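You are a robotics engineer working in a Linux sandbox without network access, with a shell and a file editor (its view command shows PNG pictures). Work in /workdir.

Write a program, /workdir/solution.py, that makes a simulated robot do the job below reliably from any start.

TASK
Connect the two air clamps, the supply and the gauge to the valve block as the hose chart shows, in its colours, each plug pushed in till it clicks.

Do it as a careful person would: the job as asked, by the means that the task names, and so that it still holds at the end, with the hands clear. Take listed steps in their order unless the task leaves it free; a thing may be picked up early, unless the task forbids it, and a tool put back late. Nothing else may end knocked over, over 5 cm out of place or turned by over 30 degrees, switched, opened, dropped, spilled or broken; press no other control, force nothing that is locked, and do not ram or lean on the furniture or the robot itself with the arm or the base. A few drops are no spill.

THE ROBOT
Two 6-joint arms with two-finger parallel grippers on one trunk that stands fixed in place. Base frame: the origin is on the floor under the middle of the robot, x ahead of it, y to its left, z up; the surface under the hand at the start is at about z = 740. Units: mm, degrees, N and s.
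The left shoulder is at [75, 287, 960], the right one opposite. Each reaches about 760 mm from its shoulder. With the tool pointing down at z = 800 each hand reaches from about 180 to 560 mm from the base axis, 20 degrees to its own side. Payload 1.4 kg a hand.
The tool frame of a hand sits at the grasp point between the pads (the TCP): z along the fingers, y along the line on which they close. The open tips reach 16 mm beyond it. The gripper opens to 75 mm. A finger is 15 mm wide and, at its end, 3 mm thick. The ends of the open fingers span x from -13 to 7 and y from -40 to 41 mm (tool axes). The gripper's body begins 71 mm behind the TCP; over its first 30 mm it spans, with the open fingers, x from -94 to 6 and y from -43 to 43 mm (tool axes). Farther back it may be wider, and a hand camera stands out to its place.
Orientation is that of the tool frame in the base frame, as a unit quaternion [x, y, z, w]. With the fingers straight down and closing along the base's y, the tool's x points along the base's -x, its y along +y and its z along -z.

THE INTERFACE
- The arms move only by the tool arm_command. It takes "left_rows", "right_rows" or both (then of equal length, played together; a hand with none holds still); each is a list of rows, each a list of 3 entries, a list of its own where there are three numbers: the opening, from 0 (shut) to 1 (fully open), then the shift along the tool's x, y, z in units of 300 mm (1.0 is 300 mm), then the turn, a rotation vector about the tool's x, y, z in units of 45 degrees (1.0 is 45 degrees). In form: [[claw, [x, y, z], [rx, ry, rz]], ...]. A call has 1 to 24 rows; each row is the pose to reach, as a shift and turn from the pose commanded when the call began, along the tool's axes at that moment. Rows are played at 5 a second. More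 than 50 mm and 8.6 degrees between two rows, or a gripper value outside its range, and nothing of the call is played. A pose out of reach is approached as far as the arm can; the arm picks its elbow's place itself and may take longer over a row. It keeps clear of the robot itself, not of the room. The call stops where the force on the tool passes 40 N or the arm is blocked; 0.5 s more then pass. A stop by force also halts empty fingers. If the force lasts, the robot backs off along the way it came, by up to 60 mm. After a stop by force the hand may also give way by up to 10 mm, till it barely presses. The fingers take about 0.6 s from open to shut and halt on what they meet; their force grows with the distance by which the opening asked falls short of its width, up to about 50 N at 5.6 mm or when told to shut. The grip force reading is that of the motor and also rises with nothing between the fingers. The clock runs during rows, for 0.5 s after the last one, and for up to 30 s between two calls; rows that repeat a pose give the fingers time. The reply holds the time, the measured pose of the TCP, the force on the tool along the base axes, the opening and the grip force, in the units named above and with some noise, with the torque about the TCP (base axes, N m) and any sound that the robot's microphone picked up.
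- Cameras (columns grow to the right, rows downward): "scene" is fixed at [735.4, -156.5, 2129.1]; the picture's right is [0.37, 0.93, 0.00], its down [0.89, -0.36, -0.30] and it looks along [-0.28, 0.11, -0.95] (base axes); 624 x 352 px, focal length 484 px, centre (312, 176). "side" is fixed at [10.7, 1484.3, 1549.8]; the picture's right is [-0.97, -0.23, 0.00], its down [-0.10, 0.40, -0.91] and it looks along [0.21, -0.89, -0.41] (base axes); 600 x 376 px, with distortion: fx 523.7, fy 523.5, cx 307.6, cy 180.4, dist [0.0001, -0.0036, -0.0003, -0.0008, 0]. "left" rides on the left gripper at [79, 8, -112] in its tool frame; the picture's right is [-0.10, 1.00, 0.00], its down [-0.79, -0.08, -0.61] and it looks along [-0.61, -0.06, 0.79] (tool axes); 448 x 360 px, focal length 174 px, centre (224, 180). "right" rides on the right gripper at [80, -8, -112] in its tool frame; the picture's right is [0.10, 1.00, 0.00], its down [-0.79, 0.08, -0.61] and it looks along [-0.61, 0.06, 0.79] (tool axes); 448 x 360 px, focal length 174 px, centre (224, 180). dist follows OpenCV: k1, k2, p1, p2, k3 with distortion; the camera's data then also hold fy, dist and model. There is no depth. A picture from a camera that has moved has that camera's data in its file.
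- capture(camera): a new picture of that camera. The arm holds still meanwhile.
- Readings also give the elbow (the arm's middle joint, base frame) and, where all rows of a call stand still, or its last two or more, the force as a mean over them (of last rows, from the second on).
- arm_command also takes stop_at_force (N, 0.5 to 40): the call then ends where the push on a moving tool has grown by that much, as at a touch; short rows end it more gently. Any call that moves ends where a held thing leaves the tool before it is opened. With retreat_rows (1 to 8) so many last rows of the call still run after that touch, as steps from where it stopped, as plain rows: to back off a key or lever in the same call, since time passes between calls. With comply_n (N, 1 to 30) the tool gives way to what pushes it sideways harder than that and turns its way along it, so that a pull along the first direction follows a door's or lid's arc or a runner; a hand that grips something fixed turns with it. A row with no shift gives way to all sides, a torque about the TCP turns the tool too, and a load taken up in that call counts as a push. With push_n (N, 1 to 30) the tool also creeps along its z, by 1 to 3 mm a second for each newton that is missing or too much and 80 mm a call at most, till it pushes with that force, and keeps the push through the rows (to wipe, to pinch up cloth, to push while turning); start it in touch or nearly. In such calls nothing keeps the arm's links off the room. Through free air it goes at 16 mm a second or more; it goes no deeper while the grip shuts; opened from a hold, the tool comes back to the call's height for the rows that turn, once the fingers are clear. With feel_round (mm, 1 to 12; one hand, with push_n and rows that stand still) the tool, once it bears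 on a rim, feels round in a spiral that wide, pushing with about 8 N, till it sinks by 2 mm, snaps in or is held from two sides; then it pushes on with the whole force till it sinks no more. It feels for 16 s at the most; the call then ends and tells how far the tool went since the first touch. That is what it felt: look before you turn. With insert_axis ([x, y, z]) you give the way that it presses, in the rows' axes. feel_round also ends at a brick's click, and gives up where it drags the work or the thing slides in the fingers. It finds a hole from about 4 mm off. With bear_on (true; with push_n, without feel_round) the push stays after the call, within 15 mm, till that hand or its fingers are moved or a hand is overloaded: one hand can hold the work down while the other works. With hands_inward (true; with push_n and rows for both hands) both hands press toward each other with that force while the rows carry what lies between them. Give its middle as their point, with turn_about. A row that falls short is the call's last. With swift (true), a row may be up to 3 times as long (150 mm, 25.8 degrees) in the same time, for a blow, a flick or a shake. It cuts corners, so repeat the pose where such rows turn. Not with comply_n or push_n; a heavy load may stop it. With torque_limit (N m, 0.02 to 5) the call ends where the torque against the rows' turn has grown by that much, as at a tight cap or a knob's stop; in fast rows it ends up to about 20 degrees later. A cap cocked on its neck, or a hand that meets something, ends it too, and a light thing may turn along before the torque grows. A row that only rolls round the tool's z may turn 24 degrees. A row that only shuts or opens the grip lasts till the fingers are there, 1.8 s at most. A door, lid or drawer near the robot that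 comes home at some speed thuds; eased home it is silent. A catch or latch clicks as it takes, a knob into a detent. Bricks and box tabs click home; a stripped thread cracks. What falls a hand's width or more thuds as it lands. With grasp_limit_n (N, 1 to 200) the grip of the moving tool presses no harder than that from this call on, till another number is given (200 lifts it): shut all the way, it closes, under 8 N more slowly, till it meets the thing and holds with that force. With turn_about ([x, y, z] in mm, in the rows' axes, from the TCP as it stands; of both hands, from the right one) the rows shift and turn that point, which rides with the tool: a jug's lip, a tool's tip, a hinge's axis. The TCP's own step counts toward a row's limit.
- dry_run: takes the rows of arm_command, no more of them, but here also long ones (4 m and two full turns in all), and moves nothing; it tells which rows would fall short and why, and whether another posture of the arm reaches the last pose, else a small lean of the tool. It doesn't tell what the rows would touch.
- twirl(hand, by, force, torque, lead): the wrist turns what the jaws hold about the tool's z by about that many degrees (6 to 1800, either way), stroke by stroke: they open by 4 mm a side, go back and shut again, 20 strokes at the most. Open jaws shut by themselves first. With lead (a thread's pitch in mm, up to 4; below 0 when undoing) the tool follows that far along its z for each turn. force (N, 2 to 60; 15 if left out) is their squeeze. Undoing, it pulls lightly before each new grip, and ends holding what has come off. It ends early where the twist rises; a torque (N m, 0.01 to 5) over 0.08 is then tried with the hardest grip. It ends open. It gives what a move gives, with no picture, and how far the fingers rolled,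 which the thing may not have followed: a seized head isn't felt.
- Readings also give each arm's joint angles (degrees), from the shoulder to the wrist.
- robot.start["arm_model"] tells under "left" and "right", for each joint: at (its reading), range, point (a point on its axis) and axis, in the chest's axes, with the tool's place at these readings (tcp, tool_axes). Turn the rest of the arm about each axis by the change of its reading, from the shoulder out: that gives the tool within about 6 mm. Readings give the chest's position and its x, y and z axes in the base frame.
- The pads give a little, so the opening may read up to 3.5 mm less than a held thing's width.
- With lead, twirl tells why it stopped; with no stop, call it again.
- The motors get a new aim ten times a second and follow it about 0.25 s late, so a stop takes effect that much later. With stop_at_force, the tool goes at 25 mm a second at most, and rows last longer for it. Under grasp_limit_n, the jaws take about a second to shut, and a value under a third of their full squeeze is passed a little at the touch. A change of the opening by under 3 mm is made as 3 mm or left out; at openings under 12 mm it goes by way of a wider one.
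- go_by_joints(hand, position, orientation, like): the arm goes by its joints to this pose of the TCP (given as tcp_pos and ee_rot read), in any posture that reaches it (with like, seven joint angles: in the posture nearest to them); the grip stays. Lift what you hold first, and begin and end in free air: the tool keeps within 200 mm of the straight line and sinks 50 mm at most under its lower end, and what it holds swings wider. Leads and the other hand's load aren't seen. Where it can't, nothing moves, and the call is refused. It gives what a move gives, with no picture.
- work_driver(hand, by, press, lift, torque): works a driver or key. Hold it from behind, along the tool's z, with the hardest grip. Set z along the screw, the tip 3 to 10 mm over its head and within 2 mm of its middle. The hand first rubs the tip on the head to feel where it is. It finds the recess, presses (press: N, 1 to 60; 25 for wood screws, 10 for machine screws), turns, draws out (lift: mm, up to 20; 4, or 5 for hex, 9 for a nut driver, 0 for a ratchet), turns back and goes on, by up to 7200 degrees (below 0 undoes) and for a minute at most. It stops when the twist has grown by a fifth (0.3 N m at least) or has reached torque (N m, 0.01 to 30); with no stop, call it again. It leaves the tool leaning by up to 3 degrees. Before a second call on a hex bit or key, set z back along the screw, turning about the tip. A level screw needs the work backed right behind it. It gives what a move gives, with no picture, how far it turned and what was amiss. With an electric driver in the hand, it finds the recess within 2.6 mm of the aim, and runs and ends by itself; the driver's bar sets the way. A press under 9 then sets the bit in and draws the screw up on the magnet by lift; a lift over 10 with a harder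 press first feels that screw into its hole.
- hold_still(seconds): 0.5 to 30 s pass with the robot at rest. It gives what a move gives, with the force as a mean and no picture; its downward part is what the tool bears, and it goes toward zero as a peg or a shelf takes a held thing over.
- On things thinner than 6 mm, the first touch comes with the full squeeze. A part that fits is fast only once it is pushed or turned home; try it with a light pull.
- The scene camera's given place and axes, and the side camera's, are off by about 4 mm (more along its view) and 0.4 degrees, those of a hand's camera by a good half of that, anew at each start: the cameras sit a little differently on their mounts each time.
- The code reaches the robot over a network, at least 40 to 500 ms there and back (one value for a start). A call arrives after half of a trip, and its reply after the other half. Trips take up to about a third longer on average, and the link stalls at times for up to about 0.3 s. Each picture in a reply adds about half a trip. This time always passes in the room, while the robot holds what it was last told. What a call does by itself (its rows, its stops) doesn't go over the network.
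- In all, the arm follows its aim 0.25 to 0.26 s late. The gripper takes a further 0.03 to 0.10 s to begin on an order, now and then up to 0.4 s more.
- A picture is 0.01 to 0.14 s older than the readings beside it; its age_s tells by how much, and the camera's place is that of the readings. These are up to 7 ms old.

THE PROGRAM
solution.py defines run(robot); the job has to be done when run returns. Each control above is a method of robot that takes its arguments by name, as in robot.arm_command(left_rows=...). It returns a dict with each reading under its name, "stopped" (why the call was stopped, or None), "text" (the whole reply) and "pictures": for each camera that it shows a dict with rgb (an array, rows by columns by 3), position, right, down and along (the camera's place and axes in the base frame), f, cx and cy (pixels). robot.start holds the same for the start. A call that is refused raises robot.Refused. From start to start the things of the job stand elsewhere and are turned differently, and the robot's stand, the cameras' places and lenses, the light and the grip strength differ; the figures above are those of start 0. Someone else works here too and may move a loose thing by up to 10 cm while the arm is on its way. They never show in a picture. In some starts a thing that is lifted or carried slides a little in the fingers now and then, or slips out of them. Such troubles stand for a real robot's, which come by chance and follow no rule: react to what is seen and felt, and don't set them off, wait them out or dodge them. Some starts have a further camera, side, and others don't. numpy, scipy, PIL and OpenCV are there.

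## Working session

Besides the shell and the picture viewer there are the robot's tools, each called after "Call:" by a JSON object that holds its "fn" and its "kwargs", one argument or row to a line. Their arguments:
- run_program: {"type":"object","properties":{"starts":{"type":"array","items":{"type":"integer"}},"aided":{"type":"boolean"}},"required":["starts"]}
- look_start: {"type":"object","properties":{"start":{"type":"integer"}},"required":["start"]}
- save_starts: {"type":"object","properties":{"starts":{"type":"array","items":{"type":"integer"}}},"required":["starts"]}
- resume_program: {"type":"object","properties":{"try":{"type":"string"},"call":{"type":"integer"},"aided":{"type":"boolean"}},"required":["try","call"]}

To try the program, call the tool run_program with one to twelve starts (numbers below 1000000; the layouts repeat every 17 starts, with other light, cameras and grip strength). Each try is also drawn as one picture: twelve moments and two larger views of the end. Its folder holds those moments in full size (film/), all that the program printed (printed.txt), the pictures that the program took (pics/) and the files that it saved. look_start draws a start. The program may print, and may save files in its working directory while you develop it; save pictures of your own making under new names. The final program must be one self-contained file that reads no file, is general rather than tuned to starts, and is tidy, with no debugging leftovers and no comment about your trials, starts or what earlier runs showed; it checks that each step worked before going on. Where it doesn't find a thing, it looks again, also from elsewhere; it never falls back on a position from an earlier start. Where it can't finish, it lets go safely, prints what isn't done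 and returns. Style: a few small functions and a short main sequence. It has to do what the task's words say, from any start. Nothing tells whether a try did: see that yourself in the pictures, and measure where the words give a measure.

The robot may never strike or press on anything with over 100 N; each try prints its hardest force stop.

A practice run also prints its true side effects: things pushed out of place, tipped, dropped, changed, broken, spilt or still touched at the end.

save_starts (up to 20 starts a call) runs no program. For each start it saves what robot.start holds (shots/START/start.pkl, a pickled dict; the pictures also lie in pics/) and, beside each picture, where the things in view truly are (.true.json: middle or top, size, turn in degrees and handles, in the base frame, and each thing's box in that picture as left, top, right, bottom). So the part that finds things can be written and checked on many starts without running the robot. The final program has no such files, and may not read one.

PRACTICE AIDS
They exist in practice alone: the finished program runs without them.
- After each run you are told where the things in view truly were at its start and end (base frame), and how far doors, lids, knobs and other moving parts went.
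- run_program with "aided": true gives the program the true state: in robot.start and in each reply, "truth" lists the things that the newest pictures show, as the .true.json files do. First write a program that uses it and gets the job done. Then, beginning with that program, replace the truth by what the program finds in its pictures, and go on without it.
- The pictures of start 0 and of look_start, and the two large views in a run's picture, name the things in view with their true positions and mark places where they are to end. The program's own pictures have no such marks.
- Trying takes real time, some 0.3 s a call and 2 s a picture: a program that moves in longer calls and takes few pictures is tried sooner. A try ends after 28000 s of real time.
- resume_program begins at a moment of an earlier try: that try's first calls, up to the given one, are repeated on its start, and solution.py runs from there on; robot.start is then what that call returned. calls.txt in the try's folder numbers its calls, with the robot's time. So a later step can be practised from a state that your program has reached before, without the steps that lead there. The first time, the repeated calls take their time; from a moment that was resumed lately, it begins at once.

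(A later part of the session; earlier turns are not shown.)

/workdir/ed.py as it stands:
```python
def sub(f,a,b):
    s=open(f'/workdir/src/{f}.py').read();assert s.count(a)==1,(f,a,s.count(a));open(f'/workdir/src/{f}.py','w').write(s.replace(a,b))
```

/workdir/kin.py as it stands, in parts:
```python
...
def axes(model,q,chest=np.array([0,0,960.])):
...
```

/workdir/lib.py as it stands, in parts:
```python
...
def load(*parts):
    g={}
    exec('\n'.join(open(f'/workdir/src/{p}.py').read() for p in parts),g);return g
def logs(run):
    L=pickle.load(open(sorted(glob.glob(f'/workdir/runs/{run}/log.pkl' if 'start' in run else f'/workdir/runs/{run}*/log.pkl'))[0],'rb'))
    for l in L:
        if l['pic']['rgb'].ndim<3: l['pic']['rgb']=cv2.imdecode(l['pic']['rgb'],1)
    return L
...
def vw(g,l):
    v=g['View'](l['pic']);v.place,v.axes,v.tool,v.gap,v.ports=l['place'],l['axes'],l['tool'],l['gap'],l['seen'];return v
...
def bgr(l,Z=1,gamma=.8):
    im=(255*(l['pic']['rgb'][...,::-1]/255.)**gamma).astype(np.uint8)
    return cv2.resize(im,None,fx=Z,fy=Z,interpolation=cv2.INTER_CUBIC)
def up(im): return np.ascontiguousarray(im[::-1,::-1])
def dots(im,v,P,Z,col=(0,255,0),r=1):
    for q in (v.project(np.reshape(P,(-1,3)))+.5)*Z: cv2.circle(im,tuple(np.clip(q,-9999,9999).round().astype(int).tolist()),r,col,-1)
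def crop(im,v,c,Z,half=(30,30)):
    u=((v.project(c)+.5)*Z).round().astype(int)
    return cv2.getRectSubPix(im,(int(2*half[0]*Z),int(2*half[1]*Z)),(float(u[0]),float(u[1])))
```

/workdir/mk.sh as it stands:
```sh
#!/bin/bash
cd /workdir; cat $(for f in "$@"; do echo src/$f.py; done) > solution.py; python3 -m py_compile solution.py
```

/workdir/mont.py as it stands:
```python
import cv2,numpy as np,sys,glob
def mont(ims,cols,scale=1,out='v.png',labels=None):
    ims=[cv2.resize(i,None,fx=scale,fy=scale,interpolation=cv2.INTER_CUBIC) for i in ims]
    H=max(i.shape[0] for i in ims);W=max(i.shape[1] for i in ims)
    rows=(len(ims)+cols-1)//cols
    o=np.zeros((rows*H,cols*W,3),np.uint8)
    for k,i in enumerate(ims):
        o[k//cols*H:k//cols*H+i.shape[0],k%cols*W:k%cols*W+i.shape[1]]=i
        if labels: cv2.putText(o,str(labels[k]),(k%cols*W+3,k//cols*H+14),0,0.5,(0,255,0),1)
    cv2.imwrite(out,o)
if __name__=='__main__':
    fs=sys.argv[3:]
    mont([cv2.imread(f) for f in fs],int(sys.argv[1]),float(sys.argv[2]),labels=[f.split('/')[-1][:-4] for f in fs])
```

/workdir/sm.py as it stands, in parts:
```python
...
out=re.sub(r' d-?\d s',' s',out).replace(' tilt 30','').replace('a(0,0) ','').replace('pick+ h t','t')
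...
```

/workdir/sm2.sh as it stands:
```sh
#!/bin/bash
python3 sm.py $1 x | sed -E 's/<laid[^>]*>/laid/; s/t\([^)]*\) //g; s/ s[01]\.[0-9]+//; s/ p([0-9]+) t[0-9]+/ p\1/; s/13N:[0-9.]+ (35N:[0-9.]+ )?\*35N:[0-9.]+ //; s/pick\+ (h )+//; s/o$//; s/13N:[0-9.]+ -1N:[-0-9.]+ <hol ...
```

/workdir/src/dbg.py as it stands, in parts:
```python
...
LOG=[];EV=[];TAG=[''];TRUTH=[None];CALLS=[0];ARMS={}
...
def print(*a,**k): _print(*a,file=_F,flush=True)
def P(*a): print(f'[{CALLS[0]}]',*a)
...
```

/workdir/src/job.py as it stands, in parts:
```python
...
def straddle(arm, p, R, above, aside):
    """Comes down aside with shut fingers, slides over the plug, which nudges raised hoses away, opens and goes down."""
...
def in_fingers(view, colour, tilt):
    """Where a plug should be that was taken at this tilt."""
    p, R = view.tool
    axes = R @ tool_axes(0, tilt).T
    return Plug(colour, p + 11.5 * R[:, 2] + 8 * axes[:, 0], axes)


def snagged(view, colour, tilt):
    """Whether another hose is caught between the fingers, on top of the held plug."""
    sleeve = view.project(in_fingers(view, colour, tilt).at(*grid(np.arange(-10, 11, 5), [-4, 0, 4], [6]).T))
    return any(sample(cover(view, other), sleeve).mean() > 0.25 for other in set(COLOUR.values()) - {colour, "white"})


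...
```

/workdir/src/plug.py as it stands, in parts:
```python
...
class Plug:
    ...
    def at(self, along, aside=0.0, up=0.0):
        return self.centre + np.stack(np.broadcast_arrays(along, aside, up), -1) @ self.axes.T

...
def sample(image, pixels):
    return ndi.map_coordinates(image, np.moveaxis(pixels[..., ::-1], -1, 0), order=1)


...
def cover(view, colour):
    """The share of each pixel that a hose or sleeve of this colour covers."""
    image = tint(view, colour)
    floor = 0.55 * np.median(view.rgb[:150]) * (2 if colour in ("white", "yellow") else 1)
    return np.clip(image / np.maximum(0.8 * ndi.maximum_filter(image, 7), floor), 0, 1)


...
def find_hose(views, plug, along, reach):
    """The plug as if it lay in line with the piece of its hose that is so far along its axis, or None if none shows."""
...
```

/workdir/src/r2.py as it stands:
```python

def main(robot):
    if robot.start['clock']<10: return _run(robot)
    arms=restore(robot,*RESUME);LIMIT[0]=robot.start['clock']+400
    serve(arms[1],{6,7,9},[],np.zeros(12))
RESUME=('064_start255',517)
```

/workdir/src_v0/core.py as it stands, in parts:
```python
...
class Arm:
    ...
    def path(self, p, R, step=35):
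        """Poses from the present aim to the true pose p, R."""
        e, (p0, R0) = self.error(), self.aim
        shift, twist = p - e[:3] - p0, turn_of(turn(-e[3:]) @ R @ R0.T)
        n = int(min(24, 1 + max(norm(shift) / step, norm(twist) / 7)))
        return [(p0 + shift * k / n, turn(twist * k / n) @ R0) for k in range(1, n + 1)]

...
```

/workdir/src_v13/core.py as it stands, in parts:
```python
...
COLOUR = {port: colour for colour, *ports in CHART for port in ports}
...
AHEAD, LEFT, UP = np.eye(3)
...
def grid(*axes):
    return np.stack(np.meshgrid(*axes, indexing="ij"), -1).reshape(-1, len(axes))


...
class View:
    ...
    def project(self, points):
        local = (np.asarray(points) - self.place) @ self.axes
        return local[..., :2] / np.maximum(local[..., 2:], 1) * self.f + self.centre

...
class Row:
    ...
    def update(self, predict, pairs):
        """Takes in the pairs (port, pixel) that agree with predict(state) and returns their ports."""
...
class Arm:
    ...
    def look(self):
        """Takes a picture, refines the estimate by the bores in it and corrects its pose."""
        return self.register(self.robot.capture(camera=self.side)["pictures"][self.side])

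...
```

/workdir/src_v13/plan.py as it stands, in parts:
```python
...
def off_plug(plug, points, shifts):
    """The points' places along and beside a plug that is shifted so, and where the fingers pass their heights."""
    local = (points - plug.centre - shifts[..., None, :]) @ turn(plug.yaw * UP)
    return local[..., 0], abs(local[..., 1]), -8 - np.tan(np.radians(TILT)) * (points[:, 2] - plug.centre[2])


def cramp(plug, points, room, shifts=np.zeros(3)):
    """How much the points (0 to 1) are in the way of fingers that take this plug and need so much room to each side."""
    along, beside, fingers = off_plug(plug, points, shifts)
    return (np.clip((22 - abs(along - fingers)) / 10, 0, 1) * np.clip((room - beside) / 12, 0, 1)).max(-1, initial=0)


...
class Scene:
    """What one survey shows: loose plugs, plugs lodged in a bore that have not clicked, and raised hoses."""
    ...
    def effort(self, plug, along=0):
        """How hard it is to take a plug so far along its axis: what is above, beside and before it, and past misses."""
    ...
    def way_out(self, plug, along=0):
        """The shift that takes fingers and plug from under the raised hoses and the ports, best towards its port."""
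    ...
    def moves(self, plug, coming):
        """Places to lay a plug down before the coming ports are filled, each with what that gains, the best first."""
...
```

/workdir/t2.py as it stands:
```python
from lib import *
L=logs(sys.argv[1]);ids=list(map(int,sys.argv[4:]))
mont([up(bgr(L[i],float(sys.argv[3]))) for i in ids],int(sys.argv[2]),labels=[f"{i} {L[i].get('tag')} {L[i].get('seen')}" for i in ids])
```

Call:
{"fn": "resume_program", "kwargs": {
  "try": "064_start255",
  "call": 517
}}

```text
start 255: the program ran to its end; ended at 1387 s after 202 calls; force stops 0; side effects: none; picture: runs/065_start255/film.png
truly, at the start (base frame, mm): yellow clamp hose middle [273.0, 256.0, 746.0]; yellow hose plug middle [349.0, 355.0, 747.0], turned -57.0 degrees; yellow hose plug middle [382.0, 288.0, 748.0], turned -49.0 degrees; blue clamp hose middle [298.0, 161.0, 746.0]; blue hose plug middle [411.0, 202.0, 747.0], turned -94.0 degrees; blue hose plug middle [410.0, 111.0, 747.0], turned -92.0 degrees; red clamp hose middle [260.0, 15.0, 744.0]; red hose plug middle [369.0, 70.0, 747.0], turned -86.0 degrees; red hose plug middle [376.0, -23.0, 747.0], turned -86.0 degrees; red clamp hose middle [337.0, -84.0, 744.0]; red hose plug middle [452.0, -49.0, 747.0], turned -97.0 degrees; red hose plug middle [447.0, -144.0, 747.0], turned -97.0 degrees; blue clamp hose middle [269.0, -164.0, 746.0]; blue hose plug middle [339.0, -40.0, 755.0], turned -50.0 degrees; blue hose plug middle [399.0, -206.0, 747.0], turned -83.0 degrees; white clamp hose middle [314.0, -301.0, 744.0]
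truly, at the end (base frame, mm): yellow clamp hose middle [375.0, 178.0, 773.0]; yellow hose plug middle [474.0, 294.0, 785.0], turned -89.0 degrees; yellow hose plug middle [474.0, 60.0, 785.0], turned -90.0 degrees; blue clamp hose middle [373.0, 84.0, 769.0]; blue hose plug middle [474.0, 192.0, 785.0], turned -90.0 degrees; blue hose plug middle [474.0, -27.0, 785.0], turned -92.0 degrees; red clamp hose middle [364.0, 81.0, 766.0]; red hose plug middle [474.0, 148.0, 785.0], turned -90.0 degrees; red hose plug middle [474.0, 16.0, 785.0], turned -91.0 degrees; red clamp hose middle [400.0, -178.0, 770.0]; red hose plug middle [474.0, -72.0, 785.0], turned -91.0 degrees; red hose plug middle [474.0, -291.0, 785.0], turned -92.0 degrees; blue clamp hose middle [349.0, -211.0, 756.0]; blue hose plug middle [438.0, -123.0, 749.0], turned -70.0 degrees; blue hose plug middle [474.0, -248.0, 784.0], turned -90.0 degrees; white clamp hose middle [299.0, -345.0, 744.0]
FILLED 9
```

```bash
cd /workdir; grep -v -E "wob|push|touch|links|white" runs/065_start255/dbg.txt | cut -c1-150; python3 t2.py 065_start255 4 1.05 2 3 4 7 8 9 12 13 14 17 18 19
```

```text
wall 02:16:38
[523] SURVEY right pic 0 [0, 1, 2, 3, 4, 5, 6, 9, 10] t935
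        blue [-114  -64] y40 d6 s0.86 -> 7 e1.31 c1.31
[526] CONNECT blue [-114  -64] y40 d6 s0.86 -> 7 tilt 30
[529]    again blue [-114  -64] y40 d8 s0.86 pic 3
[529]    out [ 5 -9  0]
[533]    aside [ 5 -9  0] lean [ 1.6  0.4 -3.5]
[535]    free pic 4
[536]   pick (0, 30.0) True [-124.6  -74.3  761.9] [  1.0   0.5  41.3] w13.6 t963
[537]   carry [-77.0 -69.0 792.3] 792 err [-17.7  -8.4  -5.3] w 13.4
[540]   held [19.3  0.6 -8.7] [-0.0  3.5  2.6] w 13.4 ports [7] pic 5
[543]   held [16.8  0.7 -8.8] [ 0.0  5.8  2.6] w 13.4 ports [] pic 6
[546]   held [17.2  0.5 -9.0] [-0.0  5.1  2.6] w 13.4 ports [] pic 7
[549]   held [ 17.9   0.9 -10.7] [ 0.0 -3.2  2.9] w 13.4 ports [] pic 8
[555]    holds 1 False
[558]   held [ 18.2   1.1 -10.2] [-0.0 -5.7  3.2] w 13.4 ports [7] pic 9
[561]   held [ 17.5   0.9 -10.5] [ 0.0 -7.4  3.5] w 13.4 ports [7] pic 10
[568]    holds 1 False
[571]   held [ 18.6   1.2 -10.4] [-0.0 -8.3  3.0] w 13.4 ports [] pic 11
[574]   held [ 17.4   0.5 -10.7] [-0.0 -6.0  2.7] w 13.4 ports [7] pic 12
[581]    holds 1 False
[584]   held [ 18.3   1.0 -10.3] [ 0.0 -8.3  3.1] w 13.4 ports [] pic 13
[587]   held [ 17.6   0.5 -11.7] [-0.0 -2.3  1.9] w 13.4 ports [7] pic 14
[590]   held [ 18.5   1.2 -10.9] [-0.0 -7.7  3.4] w 13.4 ports [] pic 15
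[593]   held [ 18.4  -0.4 -12.0] [-0.0 -5.1  0.3] w 13.4 ports [] pic 16
[600]    holds 1 False
[603]   held [ 17.8   0.9 -11.0] [ 0.0 -4.8  2.9] w 13.4 ports [] pic 17
[606]   held [ 19.0  -1.6 -12.3] [ 0.0 -5.4 -2.6] w 13.4 ports [] pic 18
[609]   held [ 16.7   0.6 -10.8] [-0.0 -8.1  3.4] w 13.4 ports [] pic 19
[612]   held [ 17.3   0.3 -11.3] [-0.0 -3.6  1.8] w 13.4 ports [] pic 20
[619]    holds 1 False
[622]   held [ 17.4   0.5 -11.3] [ 0.0 -3.1  2.1] w 13.4 ports [] pic 21
[625]   held [ 17.1   0.2 -11.5] [ 0.0 -2.5  1.4] w 13.4 ports [] pic 22
[628]   held [ 17.2   1.0 -10.7] [-0.0 -7.6  3.2] w 13.4 ports [] pic 23
[631]   held [ 18.6   0.1 -11.5] [ 0.0 -4.6  1.9] w 13.4 ports [] pic 24
[637]    holds 1 False
[637]  insert 7 False
[638]   carry [-93.5 -68.6 755.5] 782 err [  5.7   1.8  11.5] w 13.4
[638]   laid blue [-80 -66] y11 d-0 s0.86
[646] SURVEY right pic 25 [0, 1, 2, 3, 4, 5, 6, 9, 10] t1220
        blue [-55 -73] y23 d11 s0.49 -> 7 e0.02 c0.02
[649] CONNECT blue [-55 -73] y23 d11 s0.49 -> 7 tilt 30
[652]    again blue [-55 -75] y21 d10 s0.49 pic 28
[660]   pick (0, 30.0) True [-66.3 -77.6 761.2] [ 0.2 -0.4 20.9] w13.4 t1250
[661]   carry [-77.0 -69.0 792.3] 792 err [-0.1 -2.3 -2.9] w 13.4
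[664]   held [ 16.3  -1.1 -12.0] [-0.0  4.0 -1.5] w 13.4 ports [] pic 29
[667]   held [ 17.9  -1.5 -11.1] [ 0.0 12.0 -2.1] w 13.4 ports [] pic 30
[670]   held [ 14.6  -4.4 -10.9] [-0.0 11.2 -3.5] w 13.4 ports [8] pic 31
[673]   held [ 12.4  -3.2 -11.0] [-0.0 -0.4 -3.1] w 13.4 ports [8] pic 32
[679]    holds 1 False
[682]   held [ 17.9  -3.6 -10.5] [-0.0 12.7 -2.9] w 13.4 ports [] pic 33
[685]   held [ 12.9  -5.2 -10.7] [-0.0  5.5 -4.7] w 13.4 ports [8] pic 34
[688]   held [ 14.0   0.9 -10.4] [ 0.0  2.7  2.5] w 13.4 ports [8] pic 35
[691]   held [ 18.4  -1.2 -11.8] [ 0.0  7.1 -1.2] w 13.4 ports [] pic 36
[698]    holds 1 False
[701]   held [ 12.5  -4.5 -11.1] [-0.0  5.0 -3.9] w 13.4 ports [] pic 37
[704]   held [17.9  1.1 -9.0] [  0.0 -12.8   2.6] w 13.4 ports [8] pic 38
[707]   held [ 11.8  -4.3 -10.9] [-0.0 -2.5 -3.0] w 13.4 ports [7] pic 39
[710]   held None w 13.4 ports [] pic 40
[710]  insert 7 False
[711]   carry [-93.5 -68.6 755.5] 782 err [  8.3   0.1  13.1] w 13.4
[711]   laid blue [-80 -66] y11 d-0 s0.49
Traceback (most recent call last):
  File "solution.py", line 1344, in run
    try: main(_Counting(robot))
         ~~~~^^^^^^^^^^^^^^^^^^
  File "solution.py", line 1366, in main
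    serve(arms[1],{6,7,9},[],np.zeros(12))
    ~~~~~^^^^^^^^^^^^^^^^^^^^^^^^^^^^^^^^^
  File "solution.py", line 1221, in serve
    scene = survey(arm, again, missed)
  File "solution.py", line 1298, in g
    r=f(*a,**k);after(r,*a,**k);return r
                ~~~~~^^^^^^^^^^
  File "solution.py", line 1303, in _sv
    if arm.reply['clock']>LIMIT[0]: raise TimeoutError
                                    ^^^^^^^^^^^^^^^^^^
TimeoutError
FILLED [0, 1, 2, 3, 4, 5, 6, 9, 10] cpu 30 wall 02:35:36
```

View /workdir/v.png

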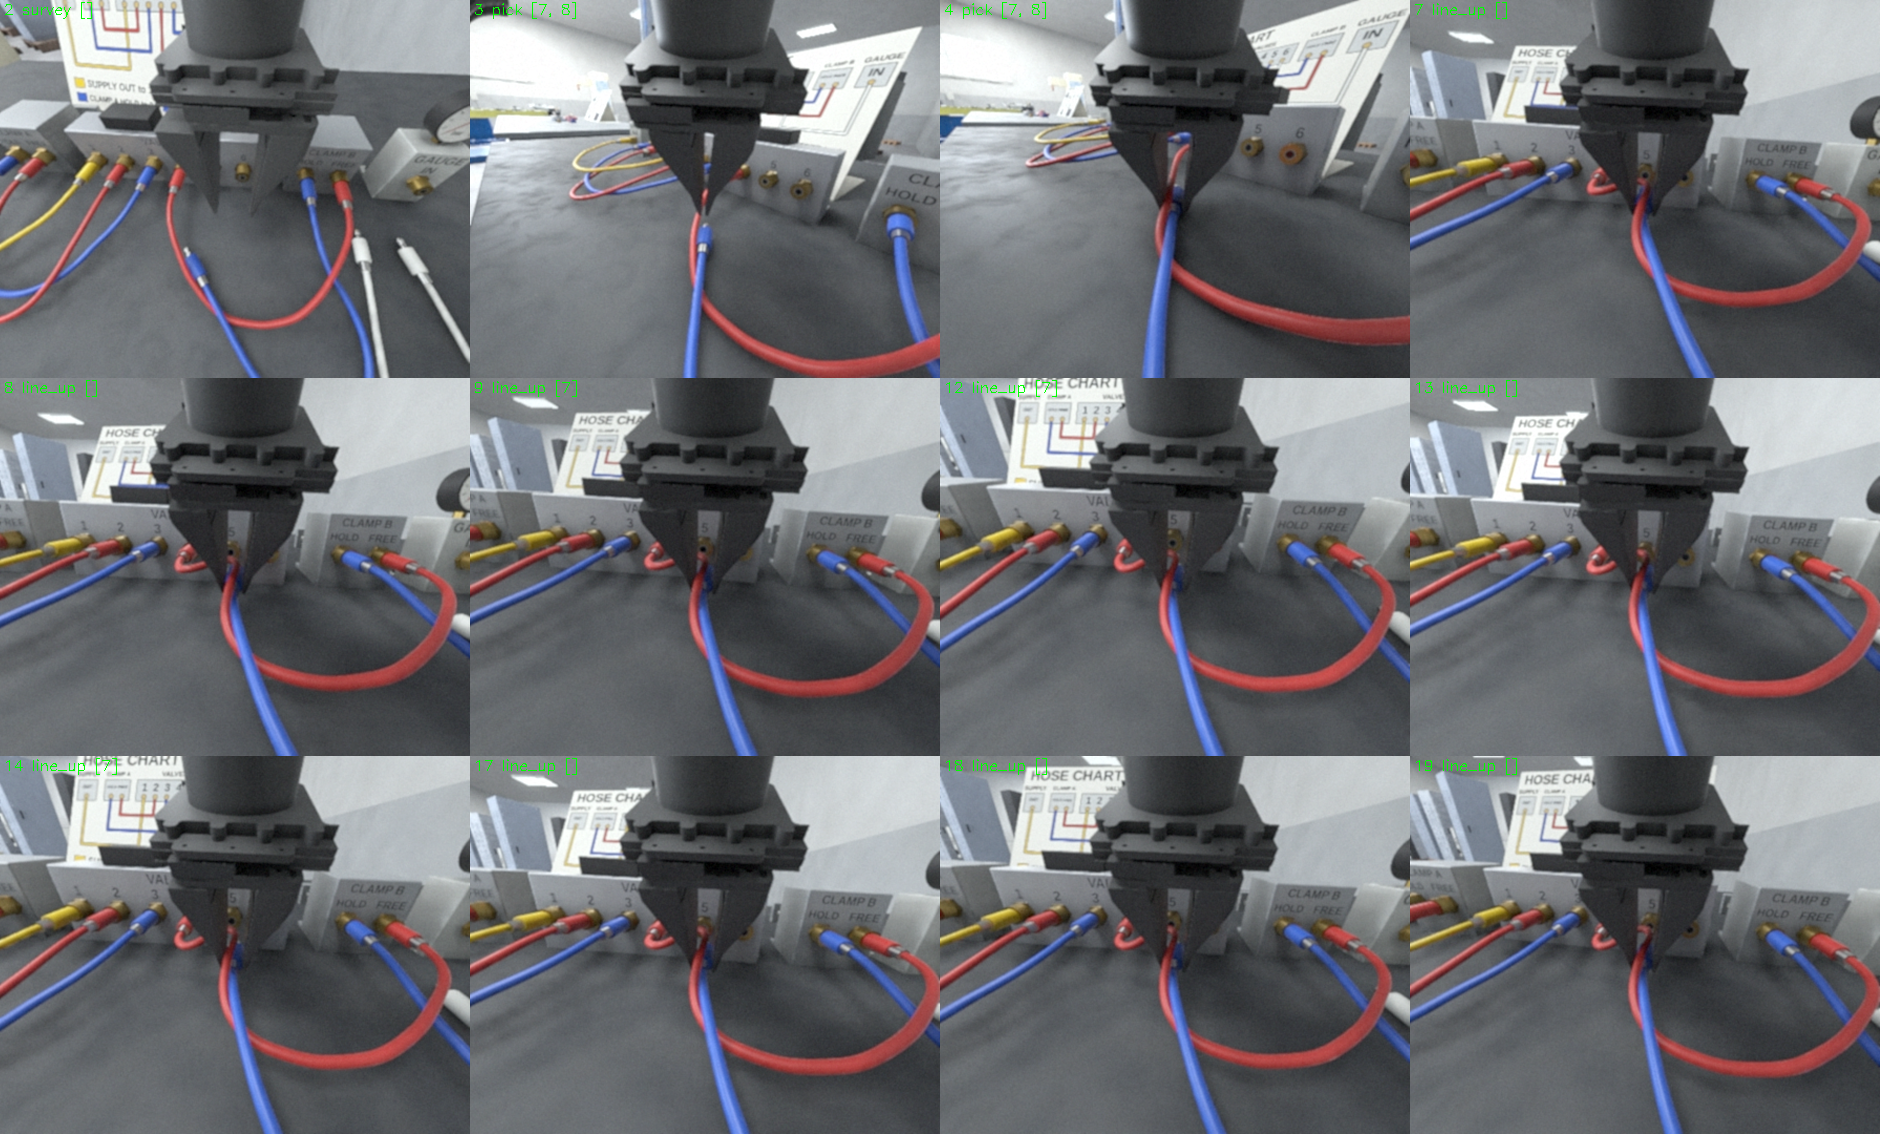

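```bash
cd /workdir && cat lib.py | head -40; cat > t32.py <<'E'
from lib import *
L=logs('065_start255')
ims=[]
for i in (3,4,5):
    v=view(L[i]) if 'view' in globals() else None
    im=bgr(L[i],5)
    g=in_fingers(v,'blue',30)
    if i>3:
      for p in v.project(g.at(*grid(np.arange(-15, 16, 5), [-6,-3, 0, 3,6], [6]).T)):
        cv2.circle(im,tuple(((p+.5)*5).astype(int)),2,(0,255,0),-1)
    ims.append(im[650:1350,850:1450])
cv2.imwrite('v.png',np.hstack(ims))
E
python3 t32.py
```

```text
import pickle,sys,glob,numpy as np,cv2
from mont import mont
def load(*parts):
    g={}
    exec('\n'.join(open(f'/workdir/src/{p}.py').read() for p in parts),g);return g
def logs(run):
    L=pickle.load(open(sorted(glob.glob(f'/workdir/runs/{run}/log.pkl' if 'start' in run else f'/workdir/runs/{run}*/log.pkl'))[0],'rb'))
    for l in L:
        if l['pic']['rgb'].ndim<3: l['pic']['rgb']=cv2.imdecode(l['pic']['rgb'],1)
    return L
np.set_printoptions(suppress=True,precision=1,linewidth=170)
def vw(g,l):
    v=g['View'](l['pic']);v.place,v.axes,v.tool,v.gap,v.ports=l['place'],l['axes'],l['tool'],l['gap'],l['seen'];return v
def rowof(g,l):
    r=g['Row']();r.state=l['state'].copy();r.cov=l['cov'].copy();r.filled=set(l['filled']);return r
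def bgr(l,Z=1,gamma=.8):
    im=(255*(l['pic']['rgb'][...,::-1]/255.)**gamma).astype(np.uint8)
    return cv2.resize(im,None,fx=Z,fy=Z,interpolation=cv2.INTER_CUBIC)
def up(im): return np.ascontiguousarray(im[::-1,::-1])
def dots(im,v,P,Z,col=(0,255,0),r=1):
    for q in (v.project(np.reshape(P,(-1,3)))+.5)*Z: cv2.circle(im,tuple(np.clip(q,-9999,9999).round().astype(int).tolist()),r,col,-1)
def crop(im,v,c,Z,half=(30,30)):
    u=((v.project(c)+.5)*Z).round().astype(int)
    return cv2.getRectSubPix(im,(int(2*half[0]*Z),int(2*half[1]*Z)),(float(u[0]),float(u[1])))Traceback (most recent call last):
  File "/workdir/t32.py", line 7, in <module>
    g=in_fingers(v,'blue',30)
      ^^^^^^^^^^
NameError: name 'in_fingers' is not defined
```

```bash
cd /workdir && cat > t32.py <<'E'
from lib import *
g=load('core','plug','plan','job');grid=g['grid']
L=logs('065_start255')
ims=[]
for i in (3,4,5,28,29):
    v=vw(g,L[i]);im=bgr(L[i],5);p=g['in_fingers'](v,'blue',30)
    if i not in (3,28): dots(im,v,p.at(*grid(np.arange(-20, 21, 5), [-6,-3, 0, 3,6], [6]).T),5,r=2)
    ims.append(up(crop(im,v,p.centre,5,(38,70))))
    if i not in (3,28): print(i,g['sample'](g['cover'](v,'red'),v.project(p.at(*grid(np.arange(-20, 21, 5), [-6,-3, 0, 3,6], [6]).T))).reshape(-1,5).T)
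cv2.imwrite('v.png',np.hstack(ims))
E
python3 t32.py
```

```text
4 [[0.  0.  0.  0.  0.  0.  0.  0.  0. ]
 [0.  0.  0.  0.  0.  0.  0.  0.  0. ]
 [0.1 0.  0.  0.  0.  0.  0.  0.  0. ]
 [0.9 0.9 0.9 0.7 0.4 0.2 0.1 0.1 0.3]
 [1.  0.9 0.9 0.9 0.8 0.8 0.6 0.6 0.6]]
5 [[0.  0.  0.  0.  0.  0.  0.  0.  0. ]
 [0.2 0.1 0.2 0.3 0.3 0.4 0.4 0.4 0.3]
 [0.9 1.  1.  1.  1.  1.  1.  0.9 0.8]
 [1.  0.9 0.7 0.5 0.3 0.2 0.1 0.1 0.2]
 [0.  0.  0.  0.  0.  0.  0.  0.  0. ]]
29 [[0.  0.  0.  0.  0.  0.  0.  0.  0.1]
 [0.  0.  0.  0.  0.  0.  0.  0.  0. ]
 [0.  0.  0.  0.  0.  0.  0.  0.1 0.2]
 [0.8 0.9 0.9 0.8 0.8 0.8 0.9 0.8 0.6]
 [1.  1.  1.  1.  0.9 0.9 0.8 0.6 0.4]]
```

View /workdir/v.png

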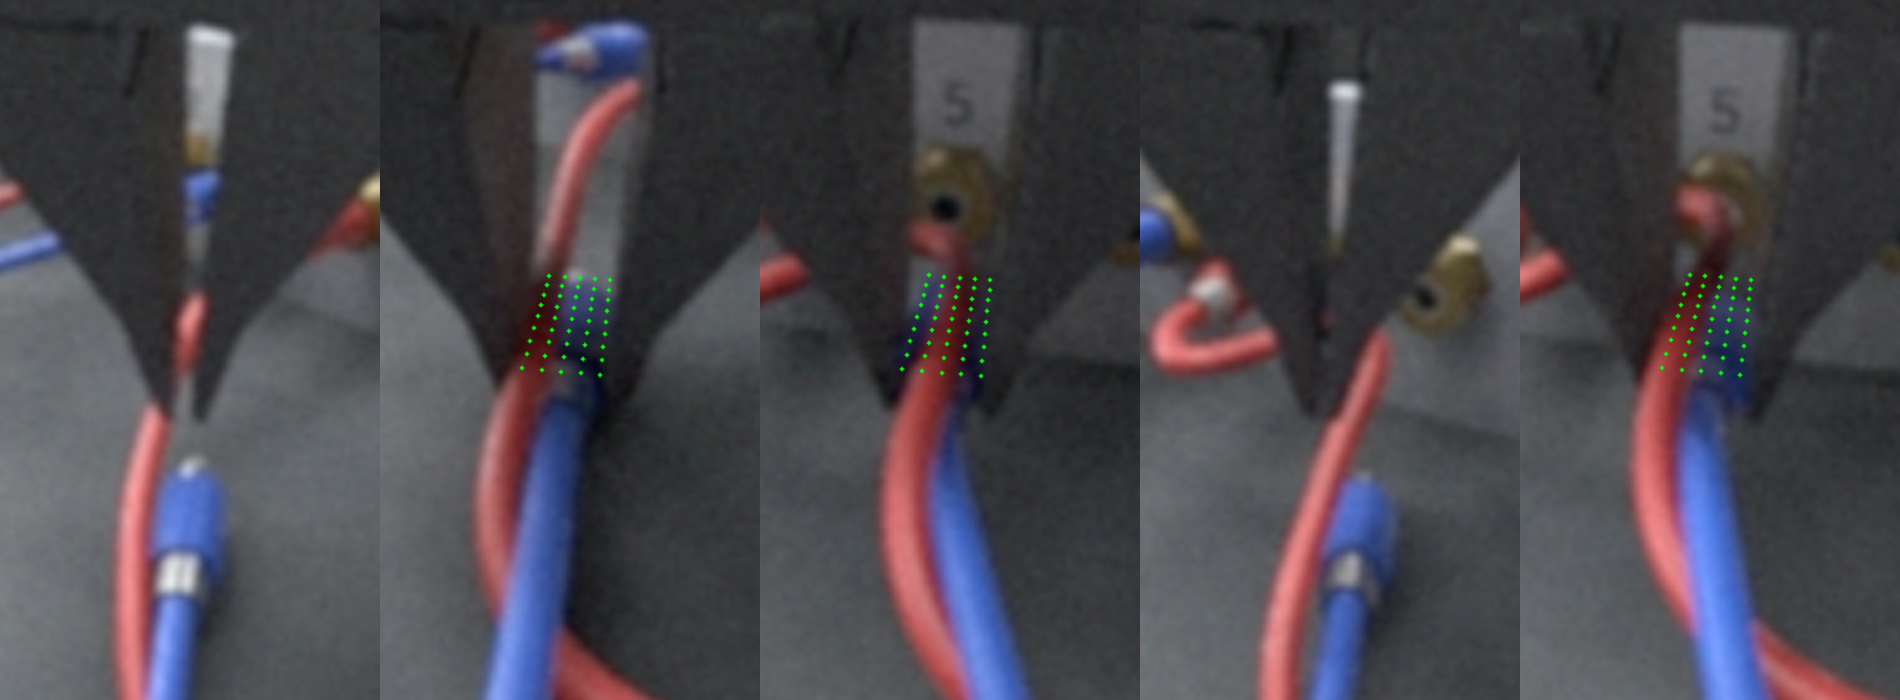

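```bash
cd /workdir && python3 - <<'E'
from ed import sub
sub('job','''    sleeve = view.project(in_fingers(view, colour, tilt).at(*grid(np.arange(-10, 11, 5), [-4, 0, 4], [6]).T))
    return any(sample(cover(view, other), sleeve).mean() > 0.25 for other in set(COLOUR.values()) - {colour, "white"})
''','''    gap = view.project(in_fingers(view, colour, tilt).at(np.arange(-15, 11, 5), np.arange(-6, 7, 2)[:, None], 6))
    others = set(COLOUR.values()) - {colour, "white"}
    return any(sample(cover(view, other), gap).max(0).mean() > 0.55 for other in others)
''')
sub('job','''    if cramped and along == 0 and snagged(arm.look(), plug.colour, tilt):
        scene.missed.append(plug.at(0))
        return False
''','''    if along == 0 and snagged(arm.look(), plug.colour, tilt):
        scene.missed.extend([plug.at(0)] * 3)
        return False
''')
sub('job','''    p, cramped = p - deeper * UP, cramp(plug, scene.hoses, 25, along * plug.axes[:, 0]) > 0.1
    lean = straddle(arm, p, R, above, out * cramped)
''','''    p = p - deeper * UP
    lean = straddle(arm, p, R, above, out * (cramp(plug, scene.hoses, 25, along * plug.axes[:, 0]) > 0.1))
''')
E
cat > t33.py <<'E'
from lib import *
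import re,os
from multiprocessing import Pool
g=load('core','plug','plan','job');grid=g['grid']
def one(run):
    L=logs(run);out=[];txt=open(f'runs/{run}/dbg.txt').read();col=None
    for line in txt.split('\n'):
        m=re.search(r'CONNECT (\w+) .* tilt (\d+)',line)
        if m: col,tilt=m[1],int(m[2])
        m=re.search(r'held .* pic (\d+)',line)
        if m and col:
            v=vw(g,L[int(m[1])]);gap=v.project(g['in_fingers'](v,col,tilt).at(np.arange(-15, 11, 5), np.arange(-6, 7, 2)[:, None], 6))
            s=max((g['sample'](g['cover'](v,o),gap).max(0).mean(),o) for o in {'red','blue','yellow'}-{col})
            out.append((s[0],run,int(m[1]),col,s[1]))
    return out
runs=[os.path.basename(d) for d in glob.glob('runs/06[34]*')+glob.glob('runs/05[89]*') if os.path.exists(d+'/log.pkl')]
R=sum(Pool(4).map(one,runs),[]);s=np.array([r[0] for r in R])
print(len(runs),len(R),np.histogram(s,np.arange(0,1.01,.1))[0])
import collections
d=collections.defaultdict(list)
for r in R:
    if r[0]>.2:d[r[1],r[3],r[4]].append((r[2],round(r[0],2)))
for k in sorted(d):print(k,[(a,float(b)) for a,b in d[k][:6]])
E
time python3 t33.py; ./sm2.sh 064_start272; ./sm2.sh 064_start136; cat t13.py
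```

```text
46 683 [627  10   0   0   0   0   1   2   7  36]
('058_start60', 'red', 'blue') [(51, 0.6499999761581421), (52, 0.7900000214576721), (53, 0.8199999928474426)]
('059_start68', 'blue', 'red') [(82, 0.9599999785423279), (83, 0.9700000286102295), (84, 0.9100000262260437), (85, 0.9700000286102295), (86, 1.0), (87, 0.8500000238418579)]
('064_start255', 'blue', 'red') [(91, 0.9100000262260437), (96, 1.0), (101, 0.8899999856948853), (106, 0.9599999785423279), (111, 0.8999999761581421), (116, 0.8899999856948853)]
('064_start289', 'blue', 'red') [(111, 0.8700000047683716), (116, 0.9399999976158142), (121, 0.949999988079071), (126, 1.0), (131, 0.9900000095367432), (136, 0.9399999976158142)]
('064_start306', 'blue', 'red') [(81, 0.9599999785423279)]
[25] R p8 S white [-49 -229] y-11 to white [-110 -253] y0 s0.89 pick+ laid 
[57] R p12 S red [-35 4] y-12 to red [-80 -20] y0 s0.80 pick+ laid 
[125] R p21 
[257] L p44 S yellow [-188 383] y94 to yellow [-90 464] y0 s0.88 pick-108+ laid 
[350] L p58 
[357] R p61 S blue [-147 -98] y30 to blue [-110 22] y31 s0.95 pick-20+ laid 
[454] R p75 C blue [-109 0] y51 -> 7 miss OK
[495] R p81 C white [-104 -249] y1 -> 8 13N:7.7 35N:10.4 NO
[607] R p100 
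[614] L p103 
FILLED [0, 1, 2, 3, 4, 5, 6, 7, 8, 9, 10, 11] cpu 90 wall 01:23:55
[25] R p8 S white [-49 -229] y-12 to white [-110 -253] y0 s0.93 F40 pick+ laid 
[57] R p12 S red [-34 3] y-13 to red [-80 -21] y0 s0.77 pick+ laid 
[124] R p21 
[255] L p44 S yellow [-191 383] y94 to yellow [-90 459] y0 s0.89 pick-108+ laid 
[347] L p58 
[354] R p61 C red [-68 -23] y40 -> 6 miss OK
[421] R p72 C blue [-119 -69] y41 -> 7 a(10,-6) pickFAIL 
[440] R p76 C blue [-104 -57] y44 -> 7 a(5,-15) 13N:-2.7 -1N:-33.3 <holds 1 False> h 13N:2.0 35N:8.3 35N:14.9 *37N:17.5 OK
[491] R p83 C white [-104 -256] y-1 -> 8 pick+ SLIP NO
[578] R p98 
[585] L p101 
FILLED [0, 1, 2, 3, 4, 5, 6, 7, 8, 9, 10, 11] cpu 86 wall 01:22:28
from lib import *
import time
g=load('core','plug','plan');globals().update({k:g[k] for k in g if not k.startswith('__')})
L=logs(sys.argv[1])
ks=list(map(int,sys.argv[2:])) or [i for i in range(len(L)-2) if all(l.get('tag')=='survey' for l in L[i:i+3]) and L[i]['tool'][0][2]>920]
for k in ks:
    V=[vw(g,l) for l in L[k:k+3]];fill=set(L[k+2]['filled']);sg=1 if L[k]['side']=='left' else -1
    sc=Scene(V,fill,[]);print('--',k,sorted(fill),' '.join(f'{p.colour[0]}({p.centre[0]:.0f},{p.centre[1]:.0f},{p.yaw:.0f})>{p.port}'+(f':{sc.cost(p):.1f}' if p.port is not None and sg*PORT_Y[p.port]>0 else '') for p in sorted(sc.plugs,key=lambda p:-p.centre[1]) if sg*p.centre[1]>-150))
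    empty={p for p in range(12) if sg*PORT_Y[p]>0}-fill
    if not empty: continue
    due=empty&STAGES[min(map(STAGE.get,empty))]
    mine=[p for p in sc.plugs if p.port in due]
    if not mine: continue
    plug=min(mine,key=sc.cost);coming={plug.port,plug.mate.port}&due;H={o:sc.harm(o,coming) for o in sc.plugs if o not in(plug,plug.mate)}
    movers=[o for o,h in H.items() if h>.4]+[e for e in (plug,plug.mate) if plug.mate.port not in fill]
    print('     next',plug.port,f'e{sc.effort(plug):.2f} out',sc.way_out(plug)[:2],' | '.join(f'{o.colour[0]}{o.centre[1]:.0f} h{H.get(o,0):.1f} g{(m:=sc.moves(o,coming)[0])[0]-sc.effort(o):.2f}>({m[1].centre[0]:.0f},{m[1].centre[1]:.0f},{m[1].yaw:.0f})' for o in movers))
real	0m26.019s
user	0m46.718s
sys	0m1.477s
```

```bash
cd /workdir && cat > t34.py <<'E'
from lib import *
g=load('core','plug','plan','job');globals().update({k:g[k] for k in g if not k.startswith('__')})
for run,k in (('064_start255',87),('064_start289',107),('064_start306',73),('064_start306',77),('064_start136',72),('064_start255',92),('058_start60',47)):
    L=logs(run)
    V=[vw(g,l) for l in L[k:k+3]];fill=set(L[k+2]['filled'])
    sc=Scene(V,fill,[]);plug=next(p for p in sc.plugs if p.port in (7,4,2))
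    print(run,k,plug.colour,plug.centre,round(plug.yaw),'e',round(sc.effort(plug),2),'out',sc.way_out(plug))
    along,beside,fingers=off_plug(plug,sc.hoses,np.zeros(3));m=(abs(along-fingers)<15)&(beside<30)
    print('  near',np.c_[along,beside,sc.hoses[:,2]][m].round().tolist())
    sc.missed+= [plug.at(0)]*4
    H=[(find_hose(V,plug,a,-a//5),a) for a in (-42,-64,-86,-108)];H=[(plug,0),(plug,-20)]+[h for h in H if h[0]]
    print('  handles',[(a,round(float(sc.effort(p,a)-a/120),2)) for p,a in H])
    print('  spots',[(round(float(c),2),*s.centre[:2].round().tolist(),round(s.yaw)) for c,s in sc.moves(plug,{plug.port})[:5]])
E
python3 t34.py
```

```text
064_start255 87 blue [-113.8  -64.3  749.3] 41 e 1.31 out [ 5 -6  0]
  near [[-9.0, 16.0, 772.0], [-15.0, 16.0, 770.0], [-21.0, 15.0, 769.0], [-27.0, 14.0, 768.0]]
  handles [(0, 4.11), (-20, 1.26), (-42, 2.85), (-64, 3.27), (-86, 1.72), (-108, 0.9)]
  spots [(0.23, -110.0, 14.0, 50), (0.23, -110.0, 8.0, 48), (0.09, -110.0, 20.0, 50), (0.05, -110.0, 2.0, 45), (-0.38, -80.0, -88.0, 0)]
064_start289 107 blue [-114.5  -66.7  748.9] 39 e 1.4 out [10 -9  0]
  near [[-10.0, 12.0, 772.0], [-16.0, 11.0, 770.0], [-22.0, 10.0, 769.0], [-28.0, 9.0, 768.0]]
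  handles [(0, 4.2), (-20, 1.29), (-42, 2.85), (-64, 3.22), (-86, 1.57), (-108, 0.9)]
  spots [(0.29, -110.0, 5.0, 47), (0.24, -110.0, 11.0, 50), (0.24, -110.0, -1.0, 44), (0.18, -110.0, 17.0, 50), (-0.07, -110.0, -7.0, 41)]
064_start306 73 blue [-115.7  -66.4  749.4] 40 e 1.29 out [10 -6  0]
  near [[-10.0, 11.0, 772.0], [-16.0, 11.0, 770.0], [-22.0, 11.0, 769.0], [-28.0, 11.0, 768.0]]
  handles [(0, 4.09), (-20, 1.24), (-42, 2.85), (-64, 3.25), (-86, 1.72), (-108, 0.9)]
  spots [(0.29, -110.0, 6.0, 47), (0.29, -110.0, -0.0, 44), (0.24, -110.0, 12.0, 50), (0.17, -110.0, 18.0, 50), (0.05, -110.0, -6.0, 41)]
064_start306 77 blue [-104.8  -56.1  749.4] 45 e 1.0 out [  5 -18   0]
  near [[-12.0, 13.0, 774.0], [-18.0, 14.0, 773.0], [-24.0, 15.0, 772.0], [-30.0, 15.0, 770.0]]
  handles [(0, 3.8), (-20, 1.17), (-42, 1.35), (-64, 3.03), (-86, 3.43), (-108, 1.72)]
  spots [(0.27, -110.0, 10.0, 49), (0.26, -110.0, 4.0, 46), (0.22, -110.0, 16.0, 50), (0.09, -80.0, 22.0, 50), (0.05, -110.0, -2.0, 43)]
064_start136 72 blue [-118.8  -68.5  749.1] 41 e 1.29 out [10 -6  0]
  near [[-11.0, 12.0, 770.0], [-17.0, 12.0, 769.0], [-23.0, 11.0, 768.0], [-29.0, 10.0, 766.0]]
  handles [(0, 4.09), (-20, 2.74), (-42, 2.85), (-64, 3.25), (-86, 1.11), (-108, 0.9)]
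  spots [(0.3, -110.0, 3.0, 46), (0.26, -110.0, 9.0, 49), (0.21, -110.0, 15.0, 50), (0.16, -110.0, -3.0, 43), (0.01, -110.0, 21.0, 50)]
064_start255 92 blue [-64.7 -67.7 749.6] 29 e 0.26 out [0 0 0]
  near []
  handles [(0, 3.06), (-20, 0.86), (-42, 1.35), (-64, 1.53), (-86, 3.48), (-108, 3.4)]
  spots [(-0.8, -110.0, 16.0, 50), (-0.93, -110.0, 10.0, 49), (-1.2, -110.0, 4.0, 46), (-1.47, -110.0, 22.0, 50), (-1.72, -110.0, -2.0, 43)]
058_start60 47 blue [ -60.5 -121.9  747.4] -49 e 0.0 out [0 0 0]
  near []
  handles [(0, 2.8), (-20, 0.17), (-42, 0.35), (-64, 0.53), (-86, 0.72), (-108, 1.23)]
  spots [(0.29, -80.0, -92.0, 0), (0.26, -80.0, -98.0, 0), (-0.06, -110.0, -98.0, 0), (-0.06, -80.0, -86.0, 0), (-0.13, -80.0, -80.0, 0)]
```

```bash
cd /workdir && python3 - <<'E'
from ed import sub
sub('job','''    """A plug that was taken at this tilt, in the tool's frame, if it sits well."""
    (p, R), guess = view.tool, in_fingers(view, colour, tilt)
''','''    """A plug that was taken at this tilt, in the tool's frame, if it sits well and no other hose is caught with it."""
    if snagged(view, colour, tilt):
        return None
    (p, R), guess = view.tool, in_fingers(view, colour, tilt)
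''')
sub('plan','''                cost += abs(apart - np.clip(apart, 150 if plug.mate.port in self.filled else 60, 215)) / 30
''','''                least = min(150, abs(own) - 10) if plug.mate.port in self.filled else 60
                cost += abs(apart - np.clip(apart, least, 215)) / 30
''')
sub('dbg',"lambda r,v,c,t:P('   SNAGGED' if r else '   free','pic',len(LOG)-1)","lambda r,v,c,t:r and P('   SNAGGED pic',len(LOG)-1)")
E
python3 t34.py | grep -E "start|spots"; sed -i 's/+400/+170/' src/r2.py; ./mk.sh core plug plan job dbg r2
```

```text
064_start255 87 blue [-113.8  -64.3  749.3] 41 e 1.31 out [ 5 -6  0]
  spots [(0.55, -80.0, -88.0, 0), (0.34, -80.0, -94.0, 0), (0.23, -110.0, 14.0, 50), (0.23, -110.0, 8.0, 48), (0.13, -80.0, -100.0, 0)]
064_start289 107 blue [-114.5  -66.7  748.9] 39 e 1.4 out [10 -9  0]
  spots [(0.41, -80.0, -91.0, 0), (0.29, -110.0, 5.0, 47), (0.26, -80.0, -97.0, 0), (0.24, -110.0, 11.0, 50), (0.24, -110.0, -1.0, 44)]
064_start306 73 blue [-115.7  -66.4  749.4] 40 e 1.29 out [10 -6  0]
  spots [(0.35, -80.0, -90.0, 0), (0.29, -110.0, 6.0, 47), (0.29, -110.0, -0.0, 44), (0.27, -80.0, -96.0, 0), (0.24, -110.0, 12.0, 50)]
064_start306 77 blue [-104.8  -56.1  749.4] 45 e 1.0 out [  5 -18   0]
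  spots [(0.45, -80.0, -86.0, 1), (0.4, -80.0, -92.0, 0), (0.27, -110.0, 10.0, 49), (0.26, -110.0, 4.0, 46), (0.22, -110.0, 16.0, 50)]
064_start136 72 blue [-118.8  -68.5  749.1] 41 e 1.29 out [10 -6  0]
  spots [(0.41, -80.0, -93.0, 0), (0.3, -110.0, 3.0, 46), (0.26, -110.0, 9.0, 49), (0.21, -110.0, 15.0, 50), (0.2, -80.0, -99.0, 0)]
064_start255 92 blue [-64.7 -67.7 749.6] 29 e 0.26 out [0 0 0]
  spots [(-0.8, -110.0, 16.0, 50), (-0.93, -110.0, 10.0, 49), (-1.09, -80.0, -104.0, 0), (-1.2, -80.0, -110.0, 0), (-1.2, -110.0, 4.0, 46)]
058_start60 47 blue [ -60.5 -121.9  747.4] -49 e 0.0 out [0 0 0]
  spots [(0.29, -80.0, -92.0, 0), (0.26, -80.0, -98.0, 0), (-0.06, -110.0, -98.0, 0), (-0.06, -80.0, -86.0, 0), (-0.13, -80.0, -80.0, 0)]
```

Call:
{"fn": "resume_program", "kwargs": {
  "try": "064_start255",
  "call": 517
}}

```text
start 255: the program ran to its end; ended at 1097 s after 93 calls; force stops 0; side effects: none; picture: runs/066_start255/film.png
truly, at the start (base frame, mm): yellow clamp hose middle [273.0, 256.0, 746.0]; yellow hose plug middle [349.0, 355.0, 747.0], turned -57.0 degrees; yellow hose plug middle [382.0, 288.0, 748.0], turned -49.0 degrees; blue clamp hose middle [298.0, 161.0, 746.0]; blue hose plug middle [411.0, 202.0, 747.0], turned -94.0 degrees; blue hose plug middle [410.0, 111.0, 747.0], turned -92.0 degrees; red clamp hose middle [260.0, 15.0, 744.0]; red hose plug middle [369.0, 70.0, 747.0], turned -86.0 degrees; red hose plug middle [376.0, -23.0, 747.0], turned -86.0 degrees; red clamp hose middle [337.0, -84.0, 744.0]; red hose plug middle [452.0, -49.0, 747.0], turned -97.0 degrees; red hose plug middle [447.0, -144.0, 747.0], turned -97.0 degrees; blue clamp hose middle [269.0, -164.0, 746.0]; blue hose plug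 middle [339.0, -40.0, 755.0], turned -50.0 degrees; blue hose plug middle [399.0, -206.0, 747.0], turned -83.0 degrees; white clamp hose middle [314.0, -301.0, 744.0]
truly, at the end (base frame, mm): yellow clamp hose middle [375.0, 178.0, 773.0]; yellow hose plug middle [474.0, 294.0, 785.0], turned -89.0 degrees; yellow hose plug middle [474.0, 60.0, 785.0], turned -90.0 degrees; blue clamp hose middle [373.0, 84.0, 769.0]; blue hose plug middle [474.0, 192.0, 785.0], turned -90.0 degrees; blue hose plug middle [474.0, -27.0, 785.0], turned -92.0 degrees; red clamp hose middle [364.0, 81.0, 766.0]; red hose plug middle [474.0, 148.0, 785.0], turned -90.0 degrees; red hose plug middle [474.0, 16.0, 785.0], turned -91.0 degrees; red clamp hose middle [373.0, -182.0, 769.0]; red hose plug middle [474.0, -72.0, 785.0], turned -89.0 degrees; red hose plug middle [474.0, -292.0, 785.0], turned -92.0 degrees; blue clamp hose middle [364.0, -181.0, 767.0]; blue hose plug middle [474.0, -116.0, 785.0], turned -90.0 degrees; blue hose plug middle [474.0, -248.0, 785.0], turned -90.0 degrees; white clamp hose middle [299.0, -345.0, 744.0]
FILLED 10
```

```bash
cd /workdir; grep -v -E "wob|push|touch|links|white" runs/066_start255/dbg.txt | cut -c1-150; python3 t2.py 066_start255 4 1.05 4 7 8 11 12 14 15 17
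```

```text
wall 02:44:55
[523] SURVEY right pic 0 [0, 1, 2, 3, 4, 5, 6, 9, 10] t935
        blue [-128   83] y-49 d-8 s0.30 -> None e1.33 
        blue [-114  -64] y40 d6 s0.86 -> 7 e1.31 c1.31
[526] CONNECT blue [-114  -64] y40 d6 s0.86 -> 7 tilt 30
[529]    again blue [-114  -64] y41 d8 s0.86 pic 3
[529]    out [ 5 -6  0]
[533]    aside [ 5 -6  0] lean [ 2.1  0.5 -3.1]
[535]    SNAGGED pic 4
[535]   pick (0, 30.0) False [-126.0  -73.0  762.0] [  0.1   0.6  41.0] w13.6 t961
[543] SURVEY right pic 5 [0, 1, 2, 3, 4, 5, 6, 9, 10] t975
        blue [-127   79] y-23 d21 s0.29 -> None e2.71 
        blue [-111  -61] y44 d5 s0.63 -> 7 e3.80 c3.80
[547] SHIFT blue [-111  -61] y44 d5 s0.63 to blue [-80 -85] y2 d-0 s0.63
[558]    again blue [-117  -55] y46 d-0 s0.89 hose -108 pic 8
[558]    out [-25  12   0]
[564]   pick (-108, 0) True [-214.8 -127.1  761.8] [-12.7  27.6  45.0] w5.2 t1005
[565]   carry [-195.9  -88.0  757.0] 784 err [ 2.9  1.2  5.8] w 5.2
[565]   laid blue [-80 -85] y2 d-0 s0.63
[573] SURVEY right pic 9 [0, 1, 2, 3, 4, 5, 6, 9, 10] t1019
        blue [-98 -56] y38 d9 s0.84 -> 7 e1.05 c1.05
[576] CONNECT blue [-98 -56] y38 d9 s0.84 -> 7 tilt 30
[579]    again blue [-97 -58] y36 d8 s0.84 pic 12
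[579]    out [ 5 -9  0]
[584]    aside [ 5 -9  0] lean [-4.4  0.1 -5.7]
[587]   pick (0, 30.0) True [-102.7  -71.8  761.4] [ 0.4 -0.5 36.0] w13.4 t1050
[588]   carry [-77.0 -69.0 792.3] 792 err [ 0.8  3.7  5.3] w 13.3
[591]   held [ 15.6   0.7 -11.2] [-0.0  3.0  0.5] w 13.3 ports [7] pic 14
[597]    ! ['row 13 (right hand): the arm was blocked']
[602]    ! ['heard: snap', 'row 13 (right hand): the arm was blocked']
[602]  insert 7 True
[610] SURVEY right pic 15 [0, 1, 2, 3, 4, 5, 6, 7, 9, 10] t1096
FILLED [0, 1, 2, 3, 4, 5, 6, 7, 9, 10] cpu 20 wall 02:49:02
```

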